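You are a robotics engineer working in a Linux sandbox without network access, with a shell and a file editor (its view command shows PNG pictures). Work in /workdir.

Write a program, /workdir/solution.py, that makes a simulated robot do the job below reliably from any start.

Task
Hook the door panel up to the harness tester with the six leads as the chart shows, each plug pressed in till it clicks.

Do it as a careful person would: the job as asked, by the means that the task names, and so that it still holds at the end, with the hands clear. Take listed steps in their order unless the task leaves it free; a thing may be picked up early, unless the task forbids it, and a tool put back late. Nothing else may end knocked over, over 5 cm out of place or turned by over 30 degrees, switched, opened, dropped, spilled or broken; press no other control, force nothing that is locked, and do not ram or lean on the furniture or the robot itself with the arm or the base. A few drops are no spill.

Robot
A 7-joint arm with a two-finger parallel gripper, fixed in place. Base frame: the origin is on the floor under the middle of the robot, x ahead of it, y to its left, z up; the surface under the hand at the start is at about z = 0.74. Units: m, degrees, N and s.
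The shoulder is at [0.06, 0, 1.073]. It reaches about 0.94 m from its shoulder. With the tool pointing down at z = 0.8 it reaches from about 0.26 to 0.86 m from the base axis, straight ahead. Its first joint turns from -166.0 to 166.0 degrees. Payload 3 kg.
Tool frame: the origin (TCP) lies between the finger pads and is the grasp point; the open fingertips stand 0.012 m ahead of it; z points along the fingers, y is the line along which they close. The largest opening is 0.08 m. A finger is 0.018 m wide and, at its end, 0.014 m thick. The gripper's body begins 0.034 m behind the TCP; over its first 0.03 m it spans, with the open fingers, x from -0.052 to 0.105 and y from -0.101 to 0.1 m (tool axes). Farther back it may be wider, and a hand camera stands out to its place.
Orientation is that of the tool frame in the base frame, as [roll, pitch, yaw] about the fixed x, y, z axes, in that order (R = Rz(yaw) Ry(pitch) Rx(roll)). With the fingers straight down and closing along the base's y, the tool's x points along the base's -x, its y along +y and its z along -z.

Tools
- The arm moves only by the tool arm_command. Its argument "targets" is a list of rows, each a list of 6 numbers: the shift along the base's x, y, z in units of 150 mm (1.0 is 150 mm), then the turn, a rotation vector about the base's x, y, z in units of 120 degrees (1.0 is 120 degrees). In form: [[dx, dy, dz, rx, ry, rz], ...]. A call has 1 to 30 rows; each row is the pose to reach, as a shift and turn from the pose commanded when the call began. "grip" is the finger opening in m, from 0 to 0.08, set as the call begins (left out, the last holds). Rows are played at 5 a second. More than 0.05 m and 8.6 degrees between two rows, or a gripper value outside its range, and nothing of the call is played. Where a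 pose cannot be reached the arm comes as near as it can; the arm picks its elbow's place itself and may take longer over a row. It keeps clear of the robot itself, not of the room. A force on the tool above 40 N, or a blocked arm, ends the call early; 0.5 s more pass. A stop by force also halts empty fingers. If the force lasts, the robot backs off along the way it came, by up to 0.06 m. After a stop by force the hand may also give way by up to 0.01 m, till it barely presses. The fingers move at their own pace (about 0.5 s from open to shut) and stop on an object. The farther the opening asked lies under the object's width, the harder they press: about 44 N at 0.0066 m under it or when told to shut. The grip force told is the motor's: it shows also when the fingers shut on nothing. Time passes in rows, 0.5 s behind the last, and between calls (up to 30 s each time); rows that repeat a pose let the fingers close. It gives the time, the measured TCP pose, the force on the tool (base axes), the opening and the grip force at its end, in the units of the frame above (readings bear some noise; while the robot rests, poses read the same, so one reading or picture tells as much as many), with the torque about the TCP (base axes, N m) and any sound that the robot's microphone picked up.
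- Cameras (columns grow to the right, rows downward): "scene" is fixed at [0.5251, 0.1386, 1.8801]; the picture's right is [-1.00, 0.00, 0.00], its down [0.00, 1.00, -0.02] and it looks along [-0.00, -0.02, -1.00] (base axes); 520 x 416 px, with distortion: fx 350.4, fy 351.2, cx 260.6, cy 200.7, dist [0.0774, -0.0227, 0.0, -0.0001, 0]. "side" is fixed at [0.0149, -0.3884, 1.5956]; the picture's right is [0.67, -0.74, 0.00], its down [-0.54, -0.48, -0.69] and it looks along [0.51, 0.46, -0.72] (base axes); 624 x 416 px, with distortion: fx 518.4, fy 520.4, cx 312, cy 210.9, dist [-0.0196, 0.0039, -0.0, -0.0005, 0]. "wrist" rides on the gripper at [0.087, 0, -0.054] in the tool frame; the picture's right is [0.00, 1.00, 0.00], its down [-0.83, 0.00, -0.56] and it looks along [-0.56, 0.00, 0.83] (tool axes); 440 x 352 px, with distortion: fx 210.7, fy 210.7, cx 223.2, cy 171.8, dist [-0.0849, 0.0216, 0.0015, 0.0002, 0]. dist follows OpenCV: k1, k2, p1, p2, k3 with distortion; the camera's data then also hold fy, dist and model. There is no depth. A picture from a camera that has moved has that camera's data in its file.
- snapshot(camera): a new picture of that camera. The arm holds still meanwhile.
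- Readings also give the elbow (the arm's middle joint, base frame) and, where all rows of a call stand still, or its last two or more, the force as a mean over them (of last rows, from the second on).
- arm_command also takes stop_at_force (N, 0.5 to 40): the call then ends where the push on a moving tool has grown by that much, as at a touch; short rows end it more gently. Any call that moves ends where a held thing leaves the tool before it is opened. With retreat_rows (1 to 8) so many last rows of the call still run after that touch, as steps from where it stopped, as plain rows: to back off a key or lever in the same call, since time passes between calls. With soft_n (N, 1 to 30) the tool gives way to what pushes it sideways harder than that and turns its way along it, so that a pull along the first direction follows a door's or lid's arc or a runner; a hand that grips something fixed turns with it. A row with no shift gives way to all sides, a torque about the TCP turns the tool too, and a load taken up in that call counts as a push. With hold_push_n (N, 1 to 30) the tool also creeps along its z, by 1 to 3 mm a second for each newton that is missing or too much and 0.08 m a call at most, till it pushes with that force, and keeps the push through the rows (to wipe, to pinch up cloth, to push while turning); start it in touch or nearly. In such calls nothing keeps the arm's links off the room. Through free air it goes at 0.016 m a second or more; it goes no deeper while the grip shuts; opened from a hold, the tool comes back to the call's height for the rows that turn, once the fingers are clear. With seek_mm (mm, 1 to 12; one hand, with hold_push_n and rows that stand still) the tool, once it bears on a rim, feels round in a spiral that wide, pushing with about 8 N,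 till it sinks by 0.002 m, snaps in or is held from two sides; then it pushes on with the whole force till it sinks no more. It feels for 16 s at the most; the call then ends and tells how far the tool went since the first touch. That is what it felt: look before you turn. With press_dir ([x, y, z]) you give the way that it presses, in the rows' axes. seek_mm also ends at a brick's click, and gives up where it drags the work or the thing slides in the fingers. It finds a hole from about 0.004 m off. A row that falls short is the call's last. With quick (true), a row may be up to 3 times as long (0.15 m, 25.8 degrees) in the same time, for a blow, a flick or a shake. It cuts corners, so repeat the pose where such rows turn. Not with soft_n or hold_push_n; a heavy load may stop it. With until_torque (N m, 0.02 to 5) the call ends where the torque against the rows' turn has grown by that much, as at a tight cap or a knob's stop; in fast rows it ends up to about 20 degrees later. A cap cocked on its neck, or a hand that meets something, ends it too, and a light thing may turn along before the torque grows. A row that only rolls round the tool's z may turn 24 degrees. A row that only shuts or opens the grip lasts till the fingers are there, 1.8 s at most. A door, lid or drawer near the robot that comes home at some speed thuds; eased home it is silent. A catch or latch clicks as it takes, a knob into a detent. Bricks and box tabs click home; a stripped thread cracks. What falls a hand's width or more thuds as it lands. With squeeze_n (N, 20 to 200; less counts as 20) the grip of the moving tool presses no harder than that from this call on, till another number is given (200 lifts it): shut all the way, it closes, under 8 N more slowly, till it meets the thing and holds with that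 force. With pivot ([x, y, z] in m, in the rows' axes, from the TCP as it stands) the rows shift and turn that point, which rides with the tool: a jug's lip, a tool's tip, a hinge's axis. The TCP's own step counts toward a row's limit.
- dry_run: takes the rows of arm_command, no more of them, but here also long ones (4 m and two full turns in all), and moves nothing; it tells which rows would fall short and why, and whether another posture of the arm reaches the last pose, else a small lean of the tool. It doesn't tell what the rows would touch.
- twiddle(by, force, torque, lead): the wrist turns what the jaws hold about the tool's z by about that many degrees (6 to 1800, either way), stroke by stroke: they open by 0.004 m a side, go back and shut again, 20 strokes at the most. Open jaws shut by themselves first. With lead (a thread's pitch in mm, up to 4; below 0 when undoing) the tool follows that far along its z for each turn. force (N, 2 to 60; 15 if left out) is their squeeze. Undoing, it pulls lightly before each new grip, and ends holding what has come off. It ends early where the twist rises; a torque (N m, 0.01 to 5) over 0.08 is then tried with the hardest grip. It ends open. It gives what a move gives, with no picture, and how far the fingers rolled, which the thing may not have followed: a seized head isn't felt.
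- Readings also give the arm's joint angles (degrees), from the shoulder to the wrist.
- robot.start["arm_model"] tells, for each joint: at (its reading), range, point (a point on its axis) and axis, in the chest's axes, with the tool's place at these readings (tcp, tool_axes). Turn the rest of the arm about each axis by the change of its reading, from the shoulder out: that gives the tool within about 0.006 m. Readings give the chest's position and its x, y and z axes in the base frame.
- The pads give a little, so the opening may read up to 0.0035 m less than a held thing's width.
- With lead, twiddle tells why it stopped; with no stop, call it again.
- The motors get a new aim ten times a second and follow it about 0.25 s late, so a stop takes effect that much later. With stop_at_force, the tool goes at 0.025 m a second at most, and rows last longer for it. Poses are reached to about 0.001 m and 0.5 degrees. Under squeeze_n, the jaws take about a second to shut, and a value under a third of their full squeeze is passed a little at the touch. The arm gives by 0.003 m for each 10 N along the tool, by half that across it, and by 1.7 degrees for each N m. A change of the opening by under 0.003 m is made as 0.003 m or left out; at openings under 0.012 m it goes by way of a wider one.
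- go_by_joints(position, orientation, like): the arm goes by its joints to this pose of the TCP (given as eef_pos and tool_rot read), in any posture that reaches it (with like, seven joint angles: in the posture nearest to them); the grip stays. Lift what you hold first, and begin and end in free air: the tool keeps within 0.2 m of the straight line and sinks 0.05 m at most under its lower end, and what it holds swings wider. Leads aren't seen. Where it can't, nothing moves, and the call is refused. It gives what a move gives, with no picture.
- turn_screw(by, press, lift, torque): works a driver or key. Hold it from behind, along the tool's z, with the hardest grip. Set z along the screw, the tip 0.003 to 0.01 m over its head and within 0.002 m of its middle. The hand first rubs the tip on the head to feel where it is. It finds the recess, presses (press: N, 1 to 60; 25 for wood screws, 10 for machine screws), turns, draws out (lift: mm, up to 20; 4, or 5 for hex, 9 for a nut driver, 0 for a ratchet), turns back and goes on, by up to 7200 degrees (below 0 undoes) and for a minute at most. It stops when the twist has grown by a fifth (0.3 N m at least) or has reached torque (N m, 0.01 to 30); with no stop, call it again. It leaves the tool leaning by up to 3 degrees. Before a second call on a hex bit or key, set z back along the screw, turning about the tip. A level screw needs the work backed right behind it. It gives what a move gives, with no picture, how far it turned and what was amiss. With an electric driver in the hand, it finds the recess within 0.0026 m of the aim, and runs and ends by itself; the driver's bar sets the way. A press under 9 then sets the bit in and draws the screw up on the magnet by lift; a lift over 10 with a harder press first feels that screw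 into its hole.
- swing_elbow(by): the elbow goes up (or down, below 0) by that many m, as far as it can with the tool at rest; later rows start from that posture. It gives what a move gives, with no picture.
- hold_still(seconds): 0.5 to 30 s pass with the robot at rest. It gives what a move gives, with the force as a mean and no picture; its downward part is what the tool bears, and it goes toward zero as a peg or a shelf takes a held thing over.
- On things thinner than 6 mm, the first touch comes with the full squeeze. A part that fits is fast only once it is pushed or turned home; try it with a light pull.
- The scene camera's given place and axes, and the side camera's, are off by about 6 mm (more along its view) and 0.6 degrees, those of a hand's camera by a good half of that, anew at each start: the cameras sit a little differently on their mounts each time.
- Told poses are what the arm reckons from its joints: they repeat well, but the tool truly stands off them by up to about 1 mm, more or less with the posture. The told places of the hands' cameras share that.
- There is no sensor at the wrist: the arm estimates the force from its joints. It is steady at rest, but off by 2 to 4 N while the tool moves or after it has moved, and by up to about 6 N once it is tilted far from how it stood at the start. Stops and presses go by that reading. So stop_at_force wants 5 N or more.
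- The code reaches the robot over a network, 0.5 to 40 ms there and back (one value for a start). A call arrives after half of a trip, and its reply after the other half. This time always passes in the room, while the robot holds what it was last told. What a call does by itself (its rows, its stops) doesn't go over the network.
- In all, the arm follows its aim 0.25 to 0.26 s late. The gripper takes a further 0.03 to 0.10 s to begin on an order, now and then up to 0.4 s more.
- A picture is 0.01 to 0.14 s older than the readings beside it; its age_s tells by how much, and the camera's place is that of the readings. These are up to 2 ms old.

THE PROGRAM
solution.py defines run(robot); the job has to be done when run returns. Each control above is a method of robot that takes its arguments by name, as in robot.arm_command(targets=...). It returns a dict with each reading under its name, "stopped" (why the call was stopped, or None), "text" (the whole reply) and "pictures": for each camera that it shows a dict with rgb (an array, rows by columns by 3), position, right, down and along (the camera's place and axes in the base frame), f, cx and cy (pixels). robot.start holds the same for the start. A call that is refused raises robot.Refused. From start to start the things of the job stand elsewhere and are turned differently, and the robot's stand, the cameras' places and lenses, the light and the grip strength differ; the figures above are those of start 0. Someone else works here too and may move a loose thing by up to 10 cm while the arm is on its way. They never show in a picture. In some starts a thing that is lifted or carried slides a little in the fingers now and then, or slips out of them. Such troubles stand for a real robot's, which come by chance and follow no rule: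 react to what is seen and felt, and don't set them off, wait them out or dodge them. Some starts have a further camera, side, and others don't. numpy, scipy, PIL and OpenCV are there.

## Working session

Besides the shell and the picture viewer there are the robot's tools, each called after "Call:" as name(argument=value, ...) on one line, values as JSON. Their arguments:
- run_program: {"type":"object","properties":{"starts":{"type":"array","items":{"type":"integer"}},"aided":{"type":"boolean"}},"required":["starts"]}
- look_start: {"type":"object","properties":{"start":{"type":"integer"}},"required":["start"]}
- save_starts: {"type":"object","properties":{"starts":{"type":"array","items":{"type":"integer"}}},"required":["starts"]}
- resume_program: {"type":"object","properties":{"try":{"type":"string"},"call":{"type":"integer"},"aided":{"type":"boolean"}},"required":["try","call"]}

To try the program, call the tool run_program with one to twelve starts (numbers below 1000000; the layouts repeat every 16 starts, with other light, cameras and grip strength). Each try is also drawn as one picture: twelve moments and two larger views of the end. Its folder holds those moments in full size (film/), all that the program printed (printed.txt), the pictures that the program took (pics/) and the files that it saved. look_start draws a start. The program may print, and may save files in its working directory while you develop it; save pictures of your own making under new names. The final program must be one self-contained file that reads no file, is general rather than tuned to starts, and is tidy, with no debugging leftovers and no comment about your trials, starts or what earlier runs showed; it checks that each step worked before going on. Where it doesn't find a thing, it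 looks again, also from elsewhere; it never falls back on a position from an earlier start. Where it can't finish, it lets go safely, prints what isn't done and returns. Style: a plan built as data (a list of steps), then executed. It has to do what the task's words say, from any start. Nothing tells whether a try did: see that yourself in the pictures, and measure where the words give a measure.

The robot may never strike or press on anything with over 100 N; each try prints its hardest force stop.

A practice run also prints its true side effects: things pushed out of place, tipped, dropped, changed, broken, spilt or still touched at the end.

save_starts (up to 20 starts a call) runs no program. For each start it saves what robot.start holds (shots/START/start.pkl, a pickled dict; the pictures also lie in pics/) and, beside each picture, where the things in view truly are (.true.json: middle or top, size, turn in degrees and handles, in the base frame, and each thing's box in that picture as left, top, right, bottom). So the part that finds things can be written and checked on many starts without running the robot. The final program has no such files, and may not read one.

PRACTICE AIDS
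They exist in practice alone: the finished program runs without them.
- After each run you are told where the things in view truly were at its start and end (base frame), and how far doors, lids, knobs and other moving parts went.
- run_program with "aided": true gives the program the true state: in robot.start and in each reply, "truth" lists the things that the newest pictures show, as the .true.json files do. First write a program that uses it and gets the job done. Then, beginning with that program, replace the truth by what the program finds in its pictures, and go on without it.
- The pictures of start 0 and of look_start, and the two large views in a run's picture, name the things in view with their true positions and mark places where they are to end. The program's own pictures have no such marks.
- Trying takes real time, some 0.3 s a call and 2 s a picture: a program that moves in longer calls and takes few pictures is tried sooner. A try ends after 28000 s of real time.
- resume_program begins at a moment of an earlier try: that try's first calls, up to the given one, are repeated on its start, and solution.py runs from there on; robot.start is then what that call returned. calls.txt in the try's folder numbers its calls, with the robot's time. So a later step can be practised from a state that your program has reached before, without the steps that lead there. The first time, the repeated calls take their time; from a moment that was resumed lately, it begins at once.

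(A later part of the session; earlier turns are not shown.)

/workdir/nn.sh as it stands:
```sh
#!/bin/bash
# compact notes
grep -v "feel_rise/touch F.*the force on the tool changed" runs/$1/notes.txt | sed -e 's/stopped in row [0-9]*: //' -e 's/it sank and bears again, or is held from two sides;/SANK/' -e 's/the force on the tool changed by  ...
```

Call:
run_program(starts=[40,41,42,43,44,45,46,47,48,49,50,51], aided=true)

```text
start 40: the program ran to its end; ended at 1250 s after 613 calls; force stops 0; side effects: none; picture: runs/050_start40/film.png
truly, at the start (base frame, m): red lead middle [-0.047, 0.591, 0.743]; red plug middle [0.019, 0.495, 0.747], turned 161.0 degrees; red plug middle [0.039, 0.53, 0.747], turned -40.0 degrees; green lead middle [0.037, 0.647, 0.743]; green plug middle [0.115, 0.569, 0.747], turned -44.0 degrees; green plug middle [0.139, 0.597, 0.747], turned 144.0 degrees; white lead middle [0.128, 0.749, 0.743]; white plug middle [0.214, 0.678, 0.747], turned -103.0 degrees; white plug middle [0.234, 0.713, 0.747], turned 12.0 degrees; yellow lead middle [0.518, 0.042, 0.743]; yellow plug middle [0.417, 0.091, 0.747], turned -16.0 degrees; yellow plug middle [0.441, 0.123, 0.747], turned -74.0 degrees; orange lead middle [0.546, 0.165, 0.743]; orange plug middle [0.449, 0.223, 0.747], turned -21.0 degrees; orange plug middle [0.476, 0.253, 0.747], turned -79.0 degrees; blue lead middle [0.63, 0.235, 0.743]
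truly, at the end (base frame, m): red lead middle [0.227, 0.518, 0.823]; red plug middle [0.307, 0.503, 0.809], turned -137.0 degrees; red plug middle [0.195, 0.478, 0.783], turned 44.0 degrees; green lead middle [0.439, 0.302, 0.817]; green plug middle [0.391, 0.278, 0.783], turned 44.0 degrees; green plug middle [0.427, 0.384, 0.809], turned -134.0 degrees; white lead middle [0.371, 0.37, 0.804]; white plug middle [0.352, 0.318, 0.783], turned 45.0 degrees; white plug middle [0.347, 0.463, 0.809], turned -135.0 degrees; yellow lead middle [0.235, 0.463, 0.832]; yellow plug middle [0.268, 0.543, 0.809], turned -134.0 degrees; yellow plug middle [0.273, 0.398, 0.783], turned -135.0 degrees; orange lead middle [0.376, 0.357, 0.835]; orange plug middle [0.313, 0.358, 0.783], turned 43.0 degrees; orange plug middle [0.466, 0.345, 0.809], turned -135.0 degrees; blue lead middle [0.311, 0.484, 0.825]

start 41: the program ran to its end; ended at 2412 s after 1374 calls; force stops 2, the hardest at 40 N; side effects: none; picture: runs/050_start41/film.png
truly, at the start (base frame, m): red lead middle [0.312, 0.489, 0.743]; red plug middle [0.296, 0.372, 0.747], turned 113.0 degrees; red plug middle [0.345, 0.389, 0.747], turned -75.0 degrees; green lead middle [0.404, 0.473, 0.743]; green plug middle [0.415, 0.364, 0.747], turned -155.0 degrees; green plug middle [0.454, 0.371, 0.747], turned 8.0 degrees; white lead middle [0.586, 0.43, 0.743]; white plug middle [0.627, 0.325, 0.747], turned -132.0 degrees; white plug middle [0.661, 0.346, 0.747], turned -17.0 degrees; yellow lead middle [0.299, -0.223, 0.743]; yellow plug middle [0.299, -0.111, 0.747], turned -80.0 degrees; yellow plug middle [0.338, -0.118, 0.747], turned -138.0 degrees; orange lead middle [0.469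, -0.258, 0.743]; orange plug middle [0.423, -0.156, 0.747], turned -56.0 degrees; orange plug middle [0.462, -0.146, 0.747], turned -114.0 degrees; blue lead middle [0.586, -0.276, 0.743]
truly, at the end (base frame, m): red lead middle [0.485, 0.272, 0.833]; red plug middle [0.437, 0.252, 0.783], turned -5.0 degrees; red plug middle [0.538, 0.19, 0.809], turned -5.0 degrees; green lead middle [0.475, -0.027, 0.799]; green plug middle [0.426, -0.028, 0.783], turned -2.0 degrees; green plug middle [0.529, 0.022, 0.809], turned 178.0 degrees; white lead middle [0.459, 0.028, 0.78]; white plug middle [0.428, 0.028, 0.783], turned -2.0 degrees; white plug middle [0.479, 0.093, 0.754], turned -107.0 degrees; yellow lead middle [0.468, 0.177, 0.815]; yellow plug middle [0.433, 0.141, 0.783], turned 178.0 degrees; yellow plug middle [0.541, 0.246, 0.809], turned 179.0 degrees; orange lead middle [0.46, 0.032, 0.818]; orange plug middle [0.526, -0.033, 0.809], turned 175.0 degrees; orange plug middle [0.43, 0.084, 0.783], turned -2.0 degrees; blue lead middle [0.44, 0.102, 0.819]

start 42: the program ran to its end; ended at 1355 s after 696 calls; force stops 2, the hardest at 41 N; side effects: none; picture: runs/050_start42/film.png
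truly, at the start (base frame, m): red lead middle [0.503, 0.445, 0.743]; red plug middle [0.527, 0.336, 0.747], turned -123.0 degrees; red plug middle [0.564, 0.351, 0.747], turned -28.0 degrees; green lead middle [0.631, 0.469, 0.744]; green plug middle [0.613, 0.35, 0.747], turned 99.0 degrees; green plug middle [0.656, 0.37, 0.748], turned -99.0 degrees; white lead middle [0.687, 0.402, 0.743]; white plug middle [0.687, 0.292, 0.747], turned -89.0 degrees; white plug middle [0.728, 0.296, 0.747], turned -87.0 degrees; yellow lead middle [0.502, -0.318, 0.744]; yellow plug middle [0.464, -0.211, 0.747], turned 64.0 degrees; yellow plug middle [0.504, -0.207, 0.747], turned -75.0 degrees; orange lead middle [0.542, -0.339, 0.744]; orange plug middle [0.556, -0.227, 0.747], turned 119.0 degrees; orange plug middle [0.594, -0.24, 0.747], turned 166.0 degrees; blue lead middle [0.828, -0.219, 0.743]
truly, at the end (base frame, m): red lead middle [0.585, 0.12, 0.847]; red plug middle [0.667, 0.13, 0.809], turned 178.0 degrees; red plug middle [0.572, 0.174, 0.783], turned -6.0 degrees; green lead middle [0.633, -0.093, 0.816]; green plug middle [0.547, -0.105, 0.783], turned -4.0 degrees; green plug middle [0.666, -0.037, 0.809], turned 0.0 degrees; white lead middle [0.615, -0.004, 0.801]; white plug middle [0.552, -0.049, 0.783], turned -3.0 degrees; white plug middle [0.666, 0.074, 0.809], turned 0.0 degrees; yellow lead middle [0.638, 0.115, 0.837]; yellow plug middle [0.667, 0.186, 0.809], turned 178.0 degrees; yellow plug middle [0.561, 0.062, 0.783], turned 175.0 degrees; orange lead middle [0.643, -0.029, 0.849]; orange plug middle [0.666, -0.093, 0.809], turned 180.0 degrees; orange plug middle [0.556, 0.006, 0.783], turned 175.0 degrees; blue lead middle [0.631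, 0.028, 0.822]

start 43: the program ran to its end; ended at 1450 s after 730 calls; force stops 3, the hardest at 42 N; side effects: none; picture: runs/050_start43/film.png
truly, at the start (base frame, m): red lead middle [0.17, 0.69, 0.743]; red plug middle [0.197, 0.582, 0.747], turned -122.0 degrees; red plug middle [0.234, 0.599, 0.747], turned -26.0 degrees; green lead middle [0.228, 0.722, 0.743]; green plug middle [0.285, 0.625, 0.747], turned -123.0 degrees; green plug middle [0.315, 0.651, 0.747], turned -8.0 degrees; white lead middle [0.328, 0.796, 0.743]; white plug middle [0.422, 0.735, 0.747], turned -96.0 degrees; white plug middle [0.437, 0.772, 0.747], turned 19.0 degrees; yellow lead middle [0.685, 0.121, 0.743]; yellow plug middle [0.598, 0.192, 0.747], turned -30.0 degrees; yellow plug middle [0.629, 0.218, 0.747], turned -88.0 degrees; orange lead middle [0.759, 0.134, 0.743]; orange plug middle [0.692, 0.223, 0.747], turned -43.0 degrees; orange plug middle [0.727, 0.241, 0.747], turned -101.0 degrees; blue lead middle [0.866, 0.247, 0.743]
truly, at the end (base frame, m): red lead middle [0.404, 0.48, 0.834]; red plug middle [0.48, 0.513, 0.809], turned -127.0 degrees; red plug middle [0.371, 0.489, 0.783], turned 44.0 degrees; green lead middle [0.596, 0.33, 0.806]; green plug middle [0.568, 0.29, 0.783], turned 46.0 degrees; green plug middle [0.614, 0.411, 0.809], turned 52.0 degrees; white lead middle [0.552, 0.387, 0.805]; white plug middle [0.529, 0.33, 0.783], turned 46.0 degrees; white plug middle [0.526, 0.479, 0.809], turned 52.0 degrees; yellow lead middle [0.431, 0.457, 0.82]; yellow plug middle [0.45, 0.409, 0.783], turned 45.0 degrees; yellow plug middle [0.437, 0.546, 0.809], turned -127.0 degrees; orange lead middle [0.564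, 0.379, 0.815]; orange plug middle [0.659, 0.377, 0.809], turned -127.0 degrees; orange plug middle [0.489, 0.37, 0.783], turned 44.0 degrees; blue lead middle [0.469, 0.444, 0.816]

start 44: the program ran to its end; ended at 1026 s after 519 calls; force stops 1, the hardest at 41 N; side effects: none; picture: runs/050_start44/film.png
truly, at the start (base frame, m): red lead middle [0.674, -0.088, 0.743]; red plug middle [0.61, -0.179, 0.747], turned -171.0 degrees; red plug middle [0.646, -0.196, 0.747], turned -76.0 degrees; green lead middle [0.749, -0.172, 0.743]; green plug middle [0.661, -0.242, 0.747], turned 155.0 degrees; green plug middle [0.691, -0.268, 0.747], turned -90.0 degrees; white lead middle [0.869, -0.273, 0.743]; white plug middle [0.802, -0.363, 0.747], turned 170.0 degrees; white plug middle [0.838, -0.381, 0.747], turned -75.0 degrees; yellow lead middle [0.192, -0.614, 0.743]; yellow plug middle [0.199, -0.502, 0.747], turned -83.0 degrees; yellow plug middle [0.237, -0.512, 0.747], turned -141.0 degrees; orange lead middle [0.252, -0.723, 0.743]; orange plug middle [0.298, -0.621, 0.747], turned -105.0 degrees; orange plug middle [0.331, -0.644, 0.747], turned -163.0 degrees; blue lead middle [0.318, -0.75, 0.743]
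truly, at the end (base frame, m): red lead middle [0.582, -0.33, 0.832]; red plug middle [0.568, -0.416, 0.809], turned 132.0 degrees; red plug middle [0.565, -0.31, 0.783], turned -48.0 degrees; green lead middle [0.377, -0.535, 0.803]; green plug middle [0.446, -0.532, 0.809], turned -46.0 degrees; green plug middle [0.359, -0.5, 0.783], turned -46.0 degrees; white lead middle [0.466, -0.466, 0.82]; white plug middle [0.4, -0.462, 0.783], turned -45.0 degrees; white plug middle [0.527, -0.454, 0.809], turned -47.0 degrees; yellow lead middle [0.525, -0.367, 0.824]; yellow plug middle [0.482, -0.386, 0.784], turned -47.0 degrees; yellow plug middle [0.608, -0.377, 0.809], turned 134.0 degrees; orange lead middle [0.417, -0.475, 0.816]; orange plug middle [0.407, -0.571, 0.809], turned 133.0 degrees; orange plug middle [0.441, -0.424, 0.783], turned -48.0 degrees; blue lead middle [0.537, -0.44, 0.837]

start 45: the program ran to its end; ended at 1052 s after 526 calls; force stops 1, the hardest at 40 N; side effects: none; picture: runs/050_start45/film.png
truly, at the start (base frame, m): red lead middle [0.027, 0.609, 0.743]; red plug middle [0.12, 0.546, 0.747], turned -80.0 degrees; red plug middle [0.136, 0.582, 0.747], turned 15.0 degrees; green lead middle [0.169, 0.741, 0.743]; green plug middle [0.172, 0.629, 0.747], turned 87.0 degrees; green plug middle [0.211, 0.637, 0.747], turned 82.0 degrees; white lead middle [0.15, 0.754, 0.745]; white plug middle [0.257, 0.713, 0.748], turned -10.0 degrees; white plug middle [0.262, 0.76, 0.748], turned -11.0 degrees; yellow lead middle [0.558, 0.084, 0.743]; yellow plug middle [0.47, 0.155, 0.747], turned -29.0 degrees; yellow plug middle [0.5, 0.181, 0.747], turned -87.0 degrees; orange lead middle [0.607, 0.19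, 0.743]; orange plug middle [0.527, 0.269, 0.747], turned -35.0 degrees; orange plug middle [0.56, 0.292, 0.747], turned -93.0 degrees; blue lead middle [0.747, 0.253, 0.743]
truly, at the end (base frame, m): red lead middle [0.292, 0.58, 0.819]; red plug middle [0.252, 0.529, 0.783], turned 45.0 degrees; red plug middle [0.371, 0.555, 0.809], turned 40.0 degrees; green lead middle [0.5, 0.387, 0.818]; green plug middle [0.483, 0.43, 0.809], turned -138.0 degrees; green plug middle [0.453, 0.334, 0.783], turned 47.0 degrees; white lead middle [0.386, 0.47, 0.808]; white plug middle [0.412, 0.373, 0.783], turned -132.0 degrees; white plug middle [0.409, 0.514, 0.809], turned -139.0 degrees; yellow lead middle [0.38, 0.522, 0.842]; yellow plug middle [0.334, 0.597, 0.809], turned -139.0 degrees; yellow plug middle [0.332, 0.451, 0.783], turned -134.0 degrees; orange lead middle [0.43, 0.404, 0.82]; orange plug middle [0.52, 0.388, 0.809], turned -139.0 degrees; orange plug middle [0.372, 0.412, 0.783], turned 46.0 degrees; blue lead middle [0.368, 0.484, 0.82]

start 46: the program ran to its end; ended at 1228 s after 611 calls; force stops 1, the hardest at 40 N; side effects: none; picture: runs/050_start46/film.png
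truly, at the start (base frame, m): red lead middle [-0.038, 0.591, 0.745]; red plug middle [0.048, 0.517, 0.747], turned -122.0 degrees; red plug middle [0.066, 0.552, 0.747], turned 180.0 degrees; green lead middle [0.032, 0.618, 0.744]; green plug middle [0.134, 0.574, 0.747], turned 13.0 degrees; green plug middle [0.146, 0.612, 0.747], turned 120.0 degrees; white lead middle [0.116, 0.744, 0.743]; white plug middle [0.211, 0.685, 0.747], turned -95.0 degrees; white plug middle [0.226, 0.722, 0.747], turned 20.0 degrees; yellow lead middle [0.498, 0.087, 0.743]; yellow plug middle [0.445, 0.186, 0.747], turned -52.0 degrees; yellow plug middle [0.483, 0.199, 0.747], turned -110.0 degrees; orange lead middle [0.657, 0.238, 0.743]; orange plug middle [0.546, 0.245, 0.747], turned -16.0 degrees; orange plug middle [0.555, 0.284, 0.747], turned 171.0 degrees; blue lead middle [0.709, 0.306, 0.743]
truly, at the end (base frame, m): red lead middle [0.241, 0.581, 0.815]; red plug middle [0.207, 0.519, 0.783], turned 39.0 degrees; red plug middle [0.296, 0.553, 0.809], turned 43.0 degrees; green lead middle [0.413, 0.352, 0.798]; green plug middle [0.391, 0.307, 0.783], turned 41.0 degrees; green plug middle [0.409, 0.429, 0.809], turned -137.0 degrees; white lead middle [0.345, 0.428, 0.818]; white plug middle [0.354, 0.35, 0.783], turned 43.0 degrees; white plug middle [0.334, 0.512, 0.809], turned 40.0 degrees; yellow lead middle [0.282, 0.486, 0.815]; yellow plug middle [0.28, 0.434, 0.783], turned -139.0 degrees; yellow plug middle [0.259, 0.595, 0.809], turned -137.0 degrees; orange lead middle [0.361, 0.386, 0.82]; orange plug middle [0.446, 0.387, 0.809], turned -139.0 degrees; orange plug middle [0.317, 0.392, 0.783], turned 40.0 degrees; blue lead middle [0.317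, 0.513, 0.826]

start 47: the program ran to its end; ended at 1542 s after 752 calls; force stops 5, the hardest at 46 N; side effects: none; picture: runs/050_start47/film.png
truly, at the start (base frame, m): red lead middle [0.027, 0.578, 0.744]; red plug middle [0.103, 0.496, 0.747], turned -133.0 degrees; red plug middle [0.127, 0.528, 0.747], turned -60.0 degrees; green lead middle [0.101, 0.546, 0.743]; green plug middle [0.172, 0.46, 0.747], turned 156.0 degrees; green plug middle [0.198, 0.49, 0.747], turned 133.0 degrees; white lead middle [0.233, 0.765, 0.743]; white plug middle [0.23, 0.653, 0.747], turned -155.0 degrees; white plug middle [0.27, 0.659, 0.747], turned -40.0 degrees; yellow lead middle [0.554, 0.02, 0.743]; yellow plug middle [0.467, 0.09, 0.747], turned -29.0 degrees; yellow plug middle [0.497, 0.116, 0.747], turned -87.0 degrees; orange lead middle [0.664, 0.158, 0.743]; orange plug middle [0.567, 0.214, 0.747], turned -20.0 degrees; orange plug middle [0.592, 0.245, 0.747], turned -78.0 degrees; blue lead middle [0.747, 0.193, 0.743]
truly, at the end (base frame, m): red lead middle [0.273, 0.48, 0.839]; red plug middle [0.275, 0.453, 0.783], turned 54.0 degrees; red plug middle [0.368, 0.503, 0.809], turned 45.0 degrees; green lead middle [0.528, 0.31, 0.823]; green plug middle [0.491, 0.388, 0.809], turned 49.0 degrees; green plug middle [0.506, 0.295, 0.783], turned 55.0 degrees; white lead middle [0.49, 0.403, 0.854]; white plug middle [0.461, 0.327, 0.783], turned 56.0 degrees; white plug middle [0.409, 0.464, 0.809], turned 47.0 degrees; yellow lead middle [0.332, 0.448, 0.82]; yellow plug middle [0.368, 0.39, 0.783], turned 58.0 degrees; yellow plug middle [0.327, 0.54, 0.809], turned -132.0 degrees; orange lead middle [0.455,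 0.339, 0.816]; orange plug middle [0.532, 0.35, 0.809], turned -133.0 degrees; orange plug middle [0.414, 0.358, 0.783], turned 56.0 degrees; blue lead middle [0.361, 0.464, 0.826]

start 48: the program ran to its end; ended at 2392 s after 1301 calls; force stops 3, the hardest at 40 N; side effects: none; picture: runs/050_start48/film.png
truly, at the start (base frame, m): red lead middle [0.434, 0.527, 0.745]; red plug middle [0.411, 0.418, 0.747], turned 69.0 degrees; red plug middle [0.451, 0.417, 0.747], turned -1.0 degrees; green lead middle [0.494, 0.555, 0.744]; green plug middle [0.529, 0.455, 0.747], turned -42.0 degrees; green plug middle [0.566, 0.462, 0.747], turned 117.0 degrees; white lead middle [0.645, 0.486, 0.743]; white plug middle [0.603, 0.382, 0.747], turned -175.0 degrees; white plug middle [0.642, 0.374, 0.747], turned -60.0 degrees; yellow lead middle [0.483, -0.266, 0.743]; yellow plug middle [0.46, -0.156, 0.747], turned 95.0 degrees; yellow plug middle [0.5, -0.155, 0.747], turned -156.0 degrees; orange lead middle [0.439, -0.184, 0.744]; orange plug middle [0.439, -0.072, 0.747], turned 70.0 degrees; orange plug middle [0.478, -0.083, 0.747], turned 105.0 degrees; blue lead middle [0.723, -0.231, 0.743]
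truly, at the end (base frame, m): red lead middle [0.521, 0.306, 0.824]; red plug middle [0.574, 0.224, 0.809], turned -1.0 degrees; red plug middle [0.497, 0.314, 0.783], turned 2.0 degrees; green lead middle [0.621, 0.01, 0.813]; green plug middle [0.681, 0.016, 0.752], turned 14.0 degrees; green plug middle [0.577, 0.056, 0.809], turned -179.0 degrees; white lead middle [0.537, 0.103, 0.797]; white plug middle [0.505, 0.091, 0.783], turned 3.0 degrees; white plug middle [0.575, 0.168, 0.809], turned -179.0 degrees; yellow lead middle [0.518, 0.189, 0.822]; yellow plug middle [0.573, 0.28, 0.809], turned -178.0 degrees; yellow plug middle [0.501, 0.203, 0.783], turned 2.0 degrees; orange lead middle [0.525, 0.09, 0.803]; orange plug middle [0.579, 0.0, 0.809], turned 180.0 degrees; orange plug middle [0.503, 0.147, 0.783], turned 1.0 degrees; blue lead middle [0.572, 0.196, 0.829]

start 49: the program ran to its end; ended at 990 s after 495 calls; force stops 3, the hardest at 41 N; side effects: none; picture: runs/050_start49/film.png
truly, at the start (base frame, m): red lead middle [0.714, -0.033, 0.744]; red plug middle [0.613, -0.082, 0.747], turned 30.0 degrees; red plug middle [0.638, -0.114, 0.748], turned -142.0 degrees; green lead middle [0.734, -0.073, 0.744]; green plug middle [0.683, -0.179, 0.747], turned 115.0 degrees; green plug middle [0.726, -0.179, 0.747], turned 180.0 degrees; white lead middle [0.822, -0.178, 0.743]; white plug middle [0.78, -0.282, 0.747], turned -176.0 degrees; white plug middle [0.819, -0.29, 0.747], turned -61.0 degrees; yellow lead middle [0.124, -0.493, 0.743]; yellow plug middle [0.223, -0.44, 0.747], turned -112.0 degrees; yellow plug middle [0.236, -0.479, 0.747], turned 166.0 degrees; orange lead middle [0.215, -0.587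, 0.743]; orange plug middle [0.304, -0.519, 0.747], turned -133.0 degrees; orange plug middle [0.322, -0.555, 0.747], turned 169.0 degrees; blue lead middle [0.287, -0.683, 0.743]
truly, at the end (base frame, m): red lead middle [0.617, -0.235, 0.826]; red plug middle [0.618, -0.324, 0.809], turned 128.0 degrees; red plug middle [0.564, -0.203, 0.783], turned -44.0 degrees; green lead middle [0.413, -0.439, 0.802]; green plug middle [0.49, -0.434, 0.809], turned -49.0 degrees; green plug middle [0.375, -0.409, 0.783], turned -41.0 degrees; white lead middle [0.492, -0.377, 0.824]; white plug middle [0.413, -0.368, 0.783], turned -40.0 degrees; white plug middle [0.575, -0.361, 0.809], turned -51.0 degrees; yellow lead middle [0.582, -0.309, 0.833]; yellow plug middle [0.66, -0.288, 0.809], turned 129.0 degrees; yellow plug middle [0.488, -0.286, 0.783], turned 137.0 degrees; orange lead middle [0.45, -0.381, 0.819]; orange plug middle [0.448, -0.47, 0.809], turned 131.0 degrees; orange plug middle [0.45, -0.326, 0.783], turned -43.0 degrees; blue lead middle [0.565, -0.343, 0.839]

start 50: the program ran to its end; ended at 2738 s after 1387 calls; force stops 1, the hardest at 40 N; side effects: none; picture: runs/050_start50/film.png
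truly, at the start (base frame, m): red lead middle [0.047, 0.524, 0.743]; red plug middle [0.067, 0.414, 0.747], turned -125.0 degrees; red plug middle [0.105, 0.428, 0.747], turned -30.0 degrees; green lead middle [0.15, 0.627, 0.745]; green plug middle [0.175, 0.527, 0.747], turned 43.0 degrees; green plug middle [0.221, 0.531, 0.747], turned 33.0 degrees; white lead middle [0.163, 0.657, 0.744]; white plug middle [0.242, 0.577, 0.748], turned -37.0 degrees; white plug middle [0.264, 0.609, 0.747], turned 130.0 degrees; yellow lead middle [0.54, 0.044, 0.743]; yellow plug middle [0.43, 0.069, 0.747], turned -3.0 degrees; yellow plug middle [0.446, 0.106, 0.747], turned -61.0 degrees; orange lead middle [0.682, 0.093, 0.743]; orange plug middle [0.583, 0.147, 0.747], turned -19.0 degrees; orange plug middle [0.608, 0.178, 0.747], turned -77.0 degrees; blue lead middle [0.692, 0.251, 0.743]
truly, at the end (base frame, m): red lead middle [0.293, 0.415, 0.835]; red plug middle [0.352, 0.454, 0.809], turned -140.0 degrees; red plug middle [0.253, 0.426, 0.783], turned 40.0 degrees; green lead middle [0.509, 0.241, 0.816]; green plug middle [0.606, 0.206, 0.749], turned -28.0 degrees; green plug middle [0.465, 0.33, 0.809], turned 42.0 degrees; white lead middle [0.407, 0.326, 0.815]; white plug middle [0.404, 0.259, 0.783], turned 43.0 degrees; white plug middle [0.389, 0.413, 0.809], turned -139.0 degrees; yellow lead middle [0.287, 0.406, 0.834]; yellow plug middle [0.329, 0.343, 0.783], turned -137.0 degrees; yellow plug middle [0.314, 0.496, 0.809], turned -136.0 degrees; orange lead middle [0.449, 0.302, 0.856]; orange plug middle [0.502, 0.288, 0.809], turned -137.0 degrees; orange plug middle [0.366, 0.301, 0.783], turned 42.0 degrees; blue lead middle [0.393,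 0.377, 0.827]

start 51: the program ran to its end; ended at 1102 s after 585 calls; force stops 0; side effects: none; picture: runs/050_start51/film.png
truly, at the start (base frame, m): red lead middle [0.067, 0.562, 0.743]; red plug middle [0.17, 0.518, 0.747], turned -81.0 degrees; red plug middle [0.179, 0.557, 0.747], turned 25.0 degrees; green lead middle [0.228, 0.642, 0.743]; green plug middle [0.27, 0.538, 0.747], turned -131.0 degrees; green plug middle [0.304, 0.56, 0.747], turned -16.0 degrees; white lead middle [0.285, 0.724, 0.743]; white plug middle [0.326, 0.62, 0.747], turned -132.0 degrees; white plug middle [0.36, 0.641, 0.747], turned -17.0 degrees; yellow lead middle [0.669, 0.056, 0.744]; yellow plug middle [0.562, 0.088, 0.747], turned 65.0 degrees; yellow plug middle [0.579, 0.124, 0.747], turned -15.0 degrees; orange lead middle [0.708, 0.079, 0.744]; orange plug middle [0.657, 0.179, 0.747], turned 131.0 degrees; orange plug middle [0.695, 0.19, 0.747], turned 180.0 degrees; blue lead middle [0.775, 0.207, 0.743]
truly, at the end (base frame, m): red lead middle [0.369, 0.505, 0.834]; red plug middle [0.357, 0.452, 0.783], turned 42.0 degrees; red plug middle [0.467, 0.496, 0.809], turned 37.0 degrees; green lead middle [0.575, 0.282, 0.804]; green plug middle [0.55, 0.249, 0.783], turned 44.0 degrees; green plug middle [0.572, 0.365, 0.809], turned -141.0 degrees; white lead middle [0.549, 0.358, 0.821]; white plug middle [0.512, 0.29, 0.783], turned 46.0 degrees; white plug middle [0.502, 0.452, 0.809], turned -141.0 degrees; yellow lead middle [0.455, 0.465, 0.834]; yellow plug middle [0.432, 0.54, 0.809], turned -143.0 degrees; yellow plug middle [0.434, 0.371, 0.783], turned -136.0 degrees; orange lead middle [0.537, 0.298, 0.835];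 orange plug middle [0.473, 0.33, 0.783], turned -137.0 degrees; orange plug middle [0.607, 0.322, 0.809], turned -142.0 degrees; blue lead middle [0.482, 0.451, 0.83]
```

```bash
cd /workdir; cat ns.sh; for s in 41 48 50; do echo "#### $s"; ./ns.sh 050_start$s | cut -c1-260; done
```

```text
#!/bin/bash
# one line per step
./nn.sh $1 400 | python -c "
import sys,re
out=''
for l in sys.stdin:
    l=l.strip()
    if l.startswith('{'): continue
    m=re.match(r'== (\w+) (\w+) (\d) call (\d+) t (\d+)',l)
    if m: out+='\n%s%s%s@%s'%(m[1][0],m[2][0].upper(),m[3],m[4]); continue
    m=re.match(r'grasp@.*ang (-?\d+) w(\d) lean (\d+)',l)
    if m: out+=' g%s/%s/l%s'%(m[1],'nw'[int(m[2])],m[3]); continue
    m=re.match(r'hold@\d+ \[(.*?)\] (-?\d+) w\d ov(\d+).*match ([\d.]+) (\w+)',l)
    if m: out+=' h%s,ov%s%s'%(m[2],m[3],'' if m[5]=='used' else '?' if float(m[4])>0.26 else '!'); continue
    m=re.match(r'looks@\d+ (\w+) match ([\d.]+) rise ([-\d.]+) true(.*)',l)
    if m: out+=' L%s(%s,%s%s)'%(m[1][0],m[2],m[3],m[4].replace(' ','')); continue
    m=re.match(r'felt@\d+ (.*)',l)
    if m: out+=' f'+m[1]; continue
    m=re.match(r'call (\d+) (\S+) F \[.*?\] ?(.*)',l)
    if m:
        w=m[2].split('/'); r=m[3]
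        if 'untwist' in w: out+=' U'
        elif w[-1]=='enter' and 'SANK' in r: out+=' SNAP' if 'snap' in r else ' sank'
        elif w[-1] in('thumb','ease') and r in ('','snap'): out+=' snap' if r else ''
        elif 'TOUCH' in r: out+=' T:'+w[-2]
        else: out+=' [%s %s %s]'%(m[1],'/'.join(w[-2:]),r[:55])
        continue
    m=re.match(r'!! \w+ lead into \w+ socket \d: (.*)',l)
    if m: out+=' !!'+m[1][:50]; continue
    out+=' | '+l[:110]
print(out.strip())
"
#### 41
wP5@22 g50/n/l40 h45,ov142? h1,ov110 h0,ov90 SNAP LT(0.25,0.1[0])
wT3@53 g90/w/l12 h86,ov77? h9,ov33 h10,ov24 sank h10,ov26 [86 seat/enter [-0.5,-1.9,-29.8]] fNone !!the plug has not gone home
wT3@99 fNone !!no loose white plug was found
wT3@148 !!no loose white plug was found
wT3@186 | !! the arm fell short; looking from elsewhere | !! the arm fell short; looking from elsewhere | !! the arm fell short; looking from elsewhere !!no loose white plug was found U
wT3@218 !!no loose white plug was found
wT3@255 !!no loose white plug was found
wT3@291 !!no loose white plug was found
wT3@329 | !! the arm fell short; looking from elsewhere | !! the arm fell short; looking from elsewhere | !! the arm fell short; looking from elsewhere !!no loose white plug was found U
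bP2@361 g60/n/l30 h54,ov122? h12,ov32 h10,ov57 SNAP LT(0.28,0.9) f1.3 [397 draw_out pop] | drawn out@397 h8,ov185 SNAP LT(0.32,0.4)
bT4@408 g90/n/l0 h78,ov221 h17,ov71 h14,ov104 | cable@429 -137 | swept@433 -145 h15,ov115 SNAP LT(0.30,0.4)
rP1@442 g60/w/l30 h56,ov147? h9,ov60 h8,ov86 SNAP LT(0.34,-0.2[0])
rT2@473 g90/w/l0 h85,ov185? h12,ov120 h13,ov106 SNAP LT(0.33,0.1[0])
gP6@502 U g60/n/l30 h56,ov137? h12,ov51 h12,ov40 | cable@527 77 | swept@531 35 h12,ov39 sank f4.7 f4.2 snap f-0.1
gT5@552 g90/n/l12 !!the fingers stand at 0.0221 m: the plug is askew o | put down at [0.38,-0.02] call 571
gT5@579 U g90/w/l12 h85,ov68? h13,ov24 h15,ov3 | cable@603 158 | swept@607 145 h16,ov0 | cable@608 178 | swept@612 -145 h15,ov0 sank h21,ov2 sank f4.7 [628 seat/thumb the force on the tool passed its limit at 40 N (the sna] f0.3
yT1@635 g50/w/l40 h45,ov151? h6,ov76 h5,ov85 SNAP LT(0.32,-0.1[0])
yP3@667 g90/w/l0 h87,ov185? h22,ov120 h22,ov125 | cable@688 102 | swept@692 -180 h22,ov119 | cable@693 102 | swept@697 -180 h22,ov126 | cable@698 97 | swept@702 -180 h21,ov135 | cable@703 102 [707 seat/enter the force on the tool passed its limit at 40 N (the 
oT6@712 g60/w/l30 h56,ov154? h6,ov82 h6,ov72 SNAP LT(0.34,0.2[0])
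oP4@743 g90/w/l0 h91,ov200? h71,ov168 h13,ov100 h18,ov259 | cable@774 -103 T:sweep | swept@779 -35 h14,ov108 | cable@780 152 | swept@784 145 h10,ov174 | cable@785 152 T:sweep | swept@789 35 h15,ov103 | cable@790 147 SNAP LT(0.31,-0.1[0])
wT3@807 U !!no loose white plug was found
wT3@850 !!no loose white plug was found
wT3@887 U !!no loose white plug was found
wT3@926 !!no loose white plug was found U
wT3@967 !!no loose white plug was found
wT3@1008 !!no loose white plug was found
wT3@1045 U !!no loose white plug was found
wT3@1084 !!no loose white plug was found U
wT3@1133 !!no loose white plug was found
wT3@1171 !!no loose white plug was found
wT3@1208 U !!no loose white plug was found
wT3@1247 !!no loose white plug was found U
wT3@1288 !!no loose white plug was found
wT3@1333 !!no loose white plug was found | !! Not done: white lead into tester socket 3 | END seated 11 t 2412 cpu 147
#### 48
wP5@23 g60/w/l30 h56,ov156? h7,ov89 h12,ov64 SNAP LT(0.20,-0.7[0])
wT3@54 g90/w/l0 h86,ov163? h14,ov99 h14,ov103 SNAP LF(0.20,-0.5[0]) f-0.3
bP2@91 U g60/n/l30 h54,ov152? h9,ov48 h12,ov94 f1.9 snap f-0.3
bT4@132 g40/n/l17 h44,ov200? h13,ov104 h12,ov118 | cable@155 -146 | swept@159 -145 h12,ov138 SNAP LT(0.32,-0.8)
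rP1@168 U g60/w/l30 h56,ov141? h5,ov64 h7,ov65 | cable@192 147 | swept@196 145 h8,ov45 | cable@197 137 | swept@201 -145 h8,ov53 | cable@202 -38 T:sweep | swept@206 -145 h8,ov53 | cable@207 -33 SNAP LT(0.36,-0.4[0])
rT2@216 U g50/w/l22 h50,ov162? h0,ov99 h-1,ov99 SNAP LT(0.34,-0.3[0])
gP6@251 U g90/w/l12 !!the plug is no longer where it lay
gP6@270 g90/w/l22 !!the fingers closed to 0.0000 m,which is no plug U
gP6@291 !!the hand has no room to take the lead
gP6@305 g90/w/l12 T:come_round T:come_round !!something was in the way
gP6@324 g60/w/l14 T:come_round h82,ov35 h13,ov1 !!held like this,the plug cannot go into its socket | put down at [-0.28,0.11] call 347 U
gP6@357 g60/n/l30 h57,ov205? h4,ov113 h9,ov110 SNAP LT(0.27,-0.3[0])
gT5@392 g60/n/l30 T:come_round !!the fingers closed to 0.0078 m,which is no plug
gT5@414 g60/w/l30 T:come_round T:come_round !!something was in the way U
gT5@434 T:pinch !!the fingers missed the cable
gT5@454 g60/w/l30 h54,ov140? [469 fetch/stand_up the held thing left the tool; the commanded pose is] !!the arm stopped: the held thing left the tool; the T:put_down | put down at [0.38,-0.08] call 473
gT5@481 g60/w/l30 T:come_round !!the fingers closed to 0.0036 m,which is no plug
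gT5@506 | pinched [0.121,0.0,0.004] opening 0.0036 call 519 !!the plug has to be laid elsewhere first T:climb_out [521 shed/touch the force on the tool changed by as much as was ask] T:climb_out [523 shed/touch the force on the tool changed by as much as was a
gT5@538 g70/w/l33 T:come_round !!the fingers closed to 0.0021 m,which is no plug [556 recover/ease the force on the tool passed its limit at 40 N (the] | !! the panel has been shifted by 0.004 m
gT5@564 g70/w/l23 T:come_round T:come_round !!something was in the way
yT1@581 g60/w/l30 T:come_round h56,ov126? h8,ov57 h8,ov54 sank f1.8 snap f-0.1
yP3@620 g-90/w/l0 h91,ov153? | !! the panel has been shifted by 0.002 m h-12,ov47 h-13,ov39 SNAP LF(0.36,1.4[0]) f0.7 [653 draw_out pop] | drawn out@653 h10,ov144 SNAP LT(0.34,0.1[0])
oT6@664 U | !! the panel has been shifted by 0.002 m g80/w/l16 h76,ov117? h20,ov43 h21,ov36 sank f5.4 f4.5 f3.7 [706 seat/thumb the force on the tool passed its limit at 40 N (the sna] f-0.3
oP4@713 g90/w/l0 h88,ov178? h77,ov175 h12,ov93 h10,ov121 SNAP LF(0.29,3.3[2]) f2.9 [754 draw_out pop] | drawn out@754 h12,ov211 | cable@756 46 | swept@760 145 | !! the panel has been shifted by 0.001 m h12,ov199 | cable@761 51 | swept@765 -145 h13,ov180 | cabl
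gP6@788 U | !! the panel has been shifted by 0.001 m fNone g80/w/l16 h76,ov57! h18,ov1 !!held like this,the plug cannot go into its socket | put down at [0.28,0.14] call 827
gP6@835 g60/n/l32 T:come_round h56,ov160? h9,ov52 h9,ov64 | cable@862 -49 | swept@862 -49 h10,ov73 | cable@863 -49 | swept@863 -49 h9,ov72 | cable@864 -49 | swept@864 -49 h9,ov66 | cable@865 -49 T:enter sank f6.3 snap f-0.4
gT5@882 U | no grasp [[0.176,0.061,0.009]] | !! the tester has been shifted by 0.002 m | pinched [0.079,0.0,0.004] opening 0.0033 call 905 !!the plug has to be laid elsewhere first T:climb_out T:climb_out T:shed T:climb_out T:shed T:climb_out T:shed T:climb_ou
gT5@924 g60/n/l30 h57,ov149? h14,ov58 h14,ov45 sank f4.9 [953 seat/thumb the force on the tool passed its limit at 40 N (the sna] f-0.7 T:let_go T:climb_out T:shed T:climb_out | !! the tester has been shifted by 0.002 m | !! the green plug has come out of pane
gP6@972 fNone !!no loose green plug was found
gP6@1023 U !!no loose green plug was found
gP6@1061 !!no loose green plug was found
gP6@1098 U | !! the tester has been shifted by 0.002 m !!no loose green plug was found | !! the tester has been shifted by 0.002 m
gP6@1136 !!no loose green plug was found
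gP6@1177 !!no loose green plug was found
gP6@1214 U !!no loose green plug was found
gP6@1253 !!no loose green plug was found | !! Not done: green lead into panel socket 6 | END seated 11 t 2392 cpu 125
#### 50
wP5@22 g60/w/l30 h54,ov128? h11,ov57 | !! the panel has been shifted by 0.001 m h12,ov57 SNAP LT(0.21,0.5[0])
wT3@53 U g90/w/l12 h86,ov45 h8,ov0 !!held like this,the plug cannot go into its socket | put down at [0.28,0.01] call 76 | !! the panel has been shifted by 0.001 m
wT3@84 g70/n/l20 h67,ov180? h4,ov94 h11,ov99 h60,ov0 !!the plug has turned in the fingers | put down at [0.33,0.0] call 110
wT3@118 g60/n/l30 h57,ov178? h10,ov90 h57,ov37 !!the plug has turned in the fingers T:put_down | put down at [0.33,-0.02] call 141
wT3@149 g60/w/l30 T:come_round T:come_round T:come_round !!something was in the way
wT3@174 g50/w/l40 T:come_round !!the fingers stand at 0.0221 m: the plug is askew o | put down at [0.33,0.0] call 190
wT3@198 g60/w/l30 !!the fingers stand at 0.0218 m: the plug is askew o | put down at [0.28,0.03] call 212
wT3@220 U g80/n/l16 h94,ov152 h14,ov70 h14,ov59! | cable@243 -152 | swept@247 -145 h14,ov60! | cable@248 -152 | swept@252 145 h14,ov70! | cable@253 -152 | swept@257 -35 h13,ov85! | cable@258 -152 SNAP LT(0.20,0.5[0])
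bP2@267 g50/n/l40 h45,ov99? h6,ov42 h10,ov63 SNAP LT(0.32,0.6)
bT4@298 U g60/w/l30 h54,ov106? h8,ov22 h6,ov48 | cable@320 163 T:sweep | swept@324 180 h6,ov47 | cable@325 158 | swept@329 145 h7,ov40 sank f7.9 snap f1.3 [346 draw_out pop] | drawn out@346 h9,ov155 | cable@348 148 | swept@352 145 h12,ov153 | cable@353 163 | s
rP1@372 U g60/w/l30 h55,ov126? h7,ov38 h8,ov40 sank f6.1 f6.1 [409 seat/thumb the force on the tool passed its limit at 40 N (the sna] f1.5 [416 draw_out pop] | drawn out@416 h8,ov166 SNAP LT(0.35,1.2[0]) f1.4 [432 draw_out pop] | drawn out@432 h9,ov151 SNAP L
rT2@464 U g90/w/l12 h86,ov31 h15,ov0 !!held like this,the plug cannot go into its socket [486 put_down/carry the held thing left the tool; the commanded pose is] | !! while putting the lead down: the arm stopped: the held thing left the tool; the commanded pos
rT2@494 g50/w/l40 !!the fingers stand at 0.0202 m: the plug is askew o | put down at [-0.39,-0.0] call 511
rT2@519 U g60/w/l30 h71,ov135 h13,ov61 h14,ov50 sank f6.6 snap f1.9 [557 draw_out pop] | drawn out@557 h9,ov149 SNAP LT(0.34,1.0[0]) f1.9 [573 draw_out pop] | drawn out@573 h9,ov161 SNAP LT(0.33,1.2[0]) f1.7 [589 draw_out pop] | drawn out@589 | !! the tester h
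gP6@600 U g80/n/l16 h76,ov32 h14,ov0 !!held like this,the plug cannot go into its socket | put down at [-0.28,0.14] call 623
gP6@632 g60/n/l30 h56,ov180? h8,ov87 h8,ov90 SNAP LF(0.27,1.3[0]) f1.9 [673 draw_out pop] | drawn out@673 h9,ov152 | cable@675 -128 | swept@679 -35 h9,ov149 SNAP LF(0.27,1.5[0]) f1.5 [694 draw_out pop] | drawn out@694 h9,ov136 SNAP LF(0.22,2.4[0]) f1.5 [710 dr
gP6@758 fNone g60/n/l30 T:come_round h59,ov40 h-6,ov15 h6,ov7 sank f7.8 snap f1.4
gT5@813 | no grasp [[0.165,0.041,0.007]] | pinched [-0.045,0.0,0.004] opening 0.0035 call 839 !!the plug has to be laid elsewhere first T:climb_out [841 shed/touch the force on the tool changed by as much as was ask] T:climb_out [843 shed/touch pop] T:put_down
gT5@855 g50/w/l40 T:come_round !!the fingers closed to 0.0035 m,which is no plug
gT5@875 !!the fingers missed the cable
gT5@895 U g90/n/l19 h103,ov113! T:stand_up !!something was in the way T:put_down | put down at [0.39,-0.0] call 915
gT5@924 g80/n/l25 !!the plug is no longer where it lay
gT5@937 [949 fetch/pinch the held thing left the tool; the commanded pose is] !!the fingers missed the cable
gT5@958 g80/w/l30 T:come_round !!the fingers stand at 0.0230 m: the plug is askew o | put down at [0.38,0.05] call 974 [979 look_at/travel thud,thud]
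gT5@982 U g60/w/l30 h55,ov103? h6,ov42 h6,ov40 SNAP LT(0.30,0.5[0])
yT1@1017 g60/w/l30 h57,ov119? [1030 stand_up/carry the held thing left the tool; the commanded pose is thu] !!the arm stopped: the held thing left the tool; the
yT1@1038 g50/w/l39 h47,ov27 h2,ov4 !!held like this,the plug cannot go into its socket T:put_down | put down at [0.28,0.17] call 1063
yT1@1071 g60/w/l30 h57,ov182? h5,ov100 h8,ov99 SNAP LF(0.14,6.1[0]) f1.2 [1111 draw_out pop] | drawn out@1111 h10,ov162 SNAP LT(0.34,-0.0[0])
yP3@1122 U g70/w/l20 h68,ov177? h6,ov112 h4,ov80 SNAP LT(0.38,0.5[0])
oT6@1154 g60/w/l30 T:come_round T:come_round !!something was in the way
oT6@1172 g90/w/l0 T:come_round h90,ov162? h15,ov61 h22,ov69 | cable@1197 82 | swept@1201 145 h22,ov69 SNAP LT(0.35,0.6[0])
oP4@1210 g70/w/l20 h55,ov5 !!something was in the way | put down at [0.37,0.02] call 1232
oP4@1240 U g70/n/l23 h68,ov106? h10,ov32 h10,ov49 [1270 seat/enter [2.7,-4.1,-8.2]] h4,ov36 sank f7.8 snap f2.2 [1291 draw_out pop] | drawn out@1291 h9,ov136 SNAP LF(0.10,6.9[0]) f1.5 [1307 draw_out pop] | drawn out@1307 h9,ov155 SNAP LT(0.26,0.4[0]) | !! the 
gP6@1327 fNone | no grasp [[0.085,0.193,0.007]] | !! the tester has been shifted by 0.001 m | pinched [0.084,0.0,0.004] opening 0.0029 call 1370 !!the plug has to be laid elsewhere first | put down at [0.32,0.07] call 1373 [1378 park/travel thud] U | !! Not do
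```

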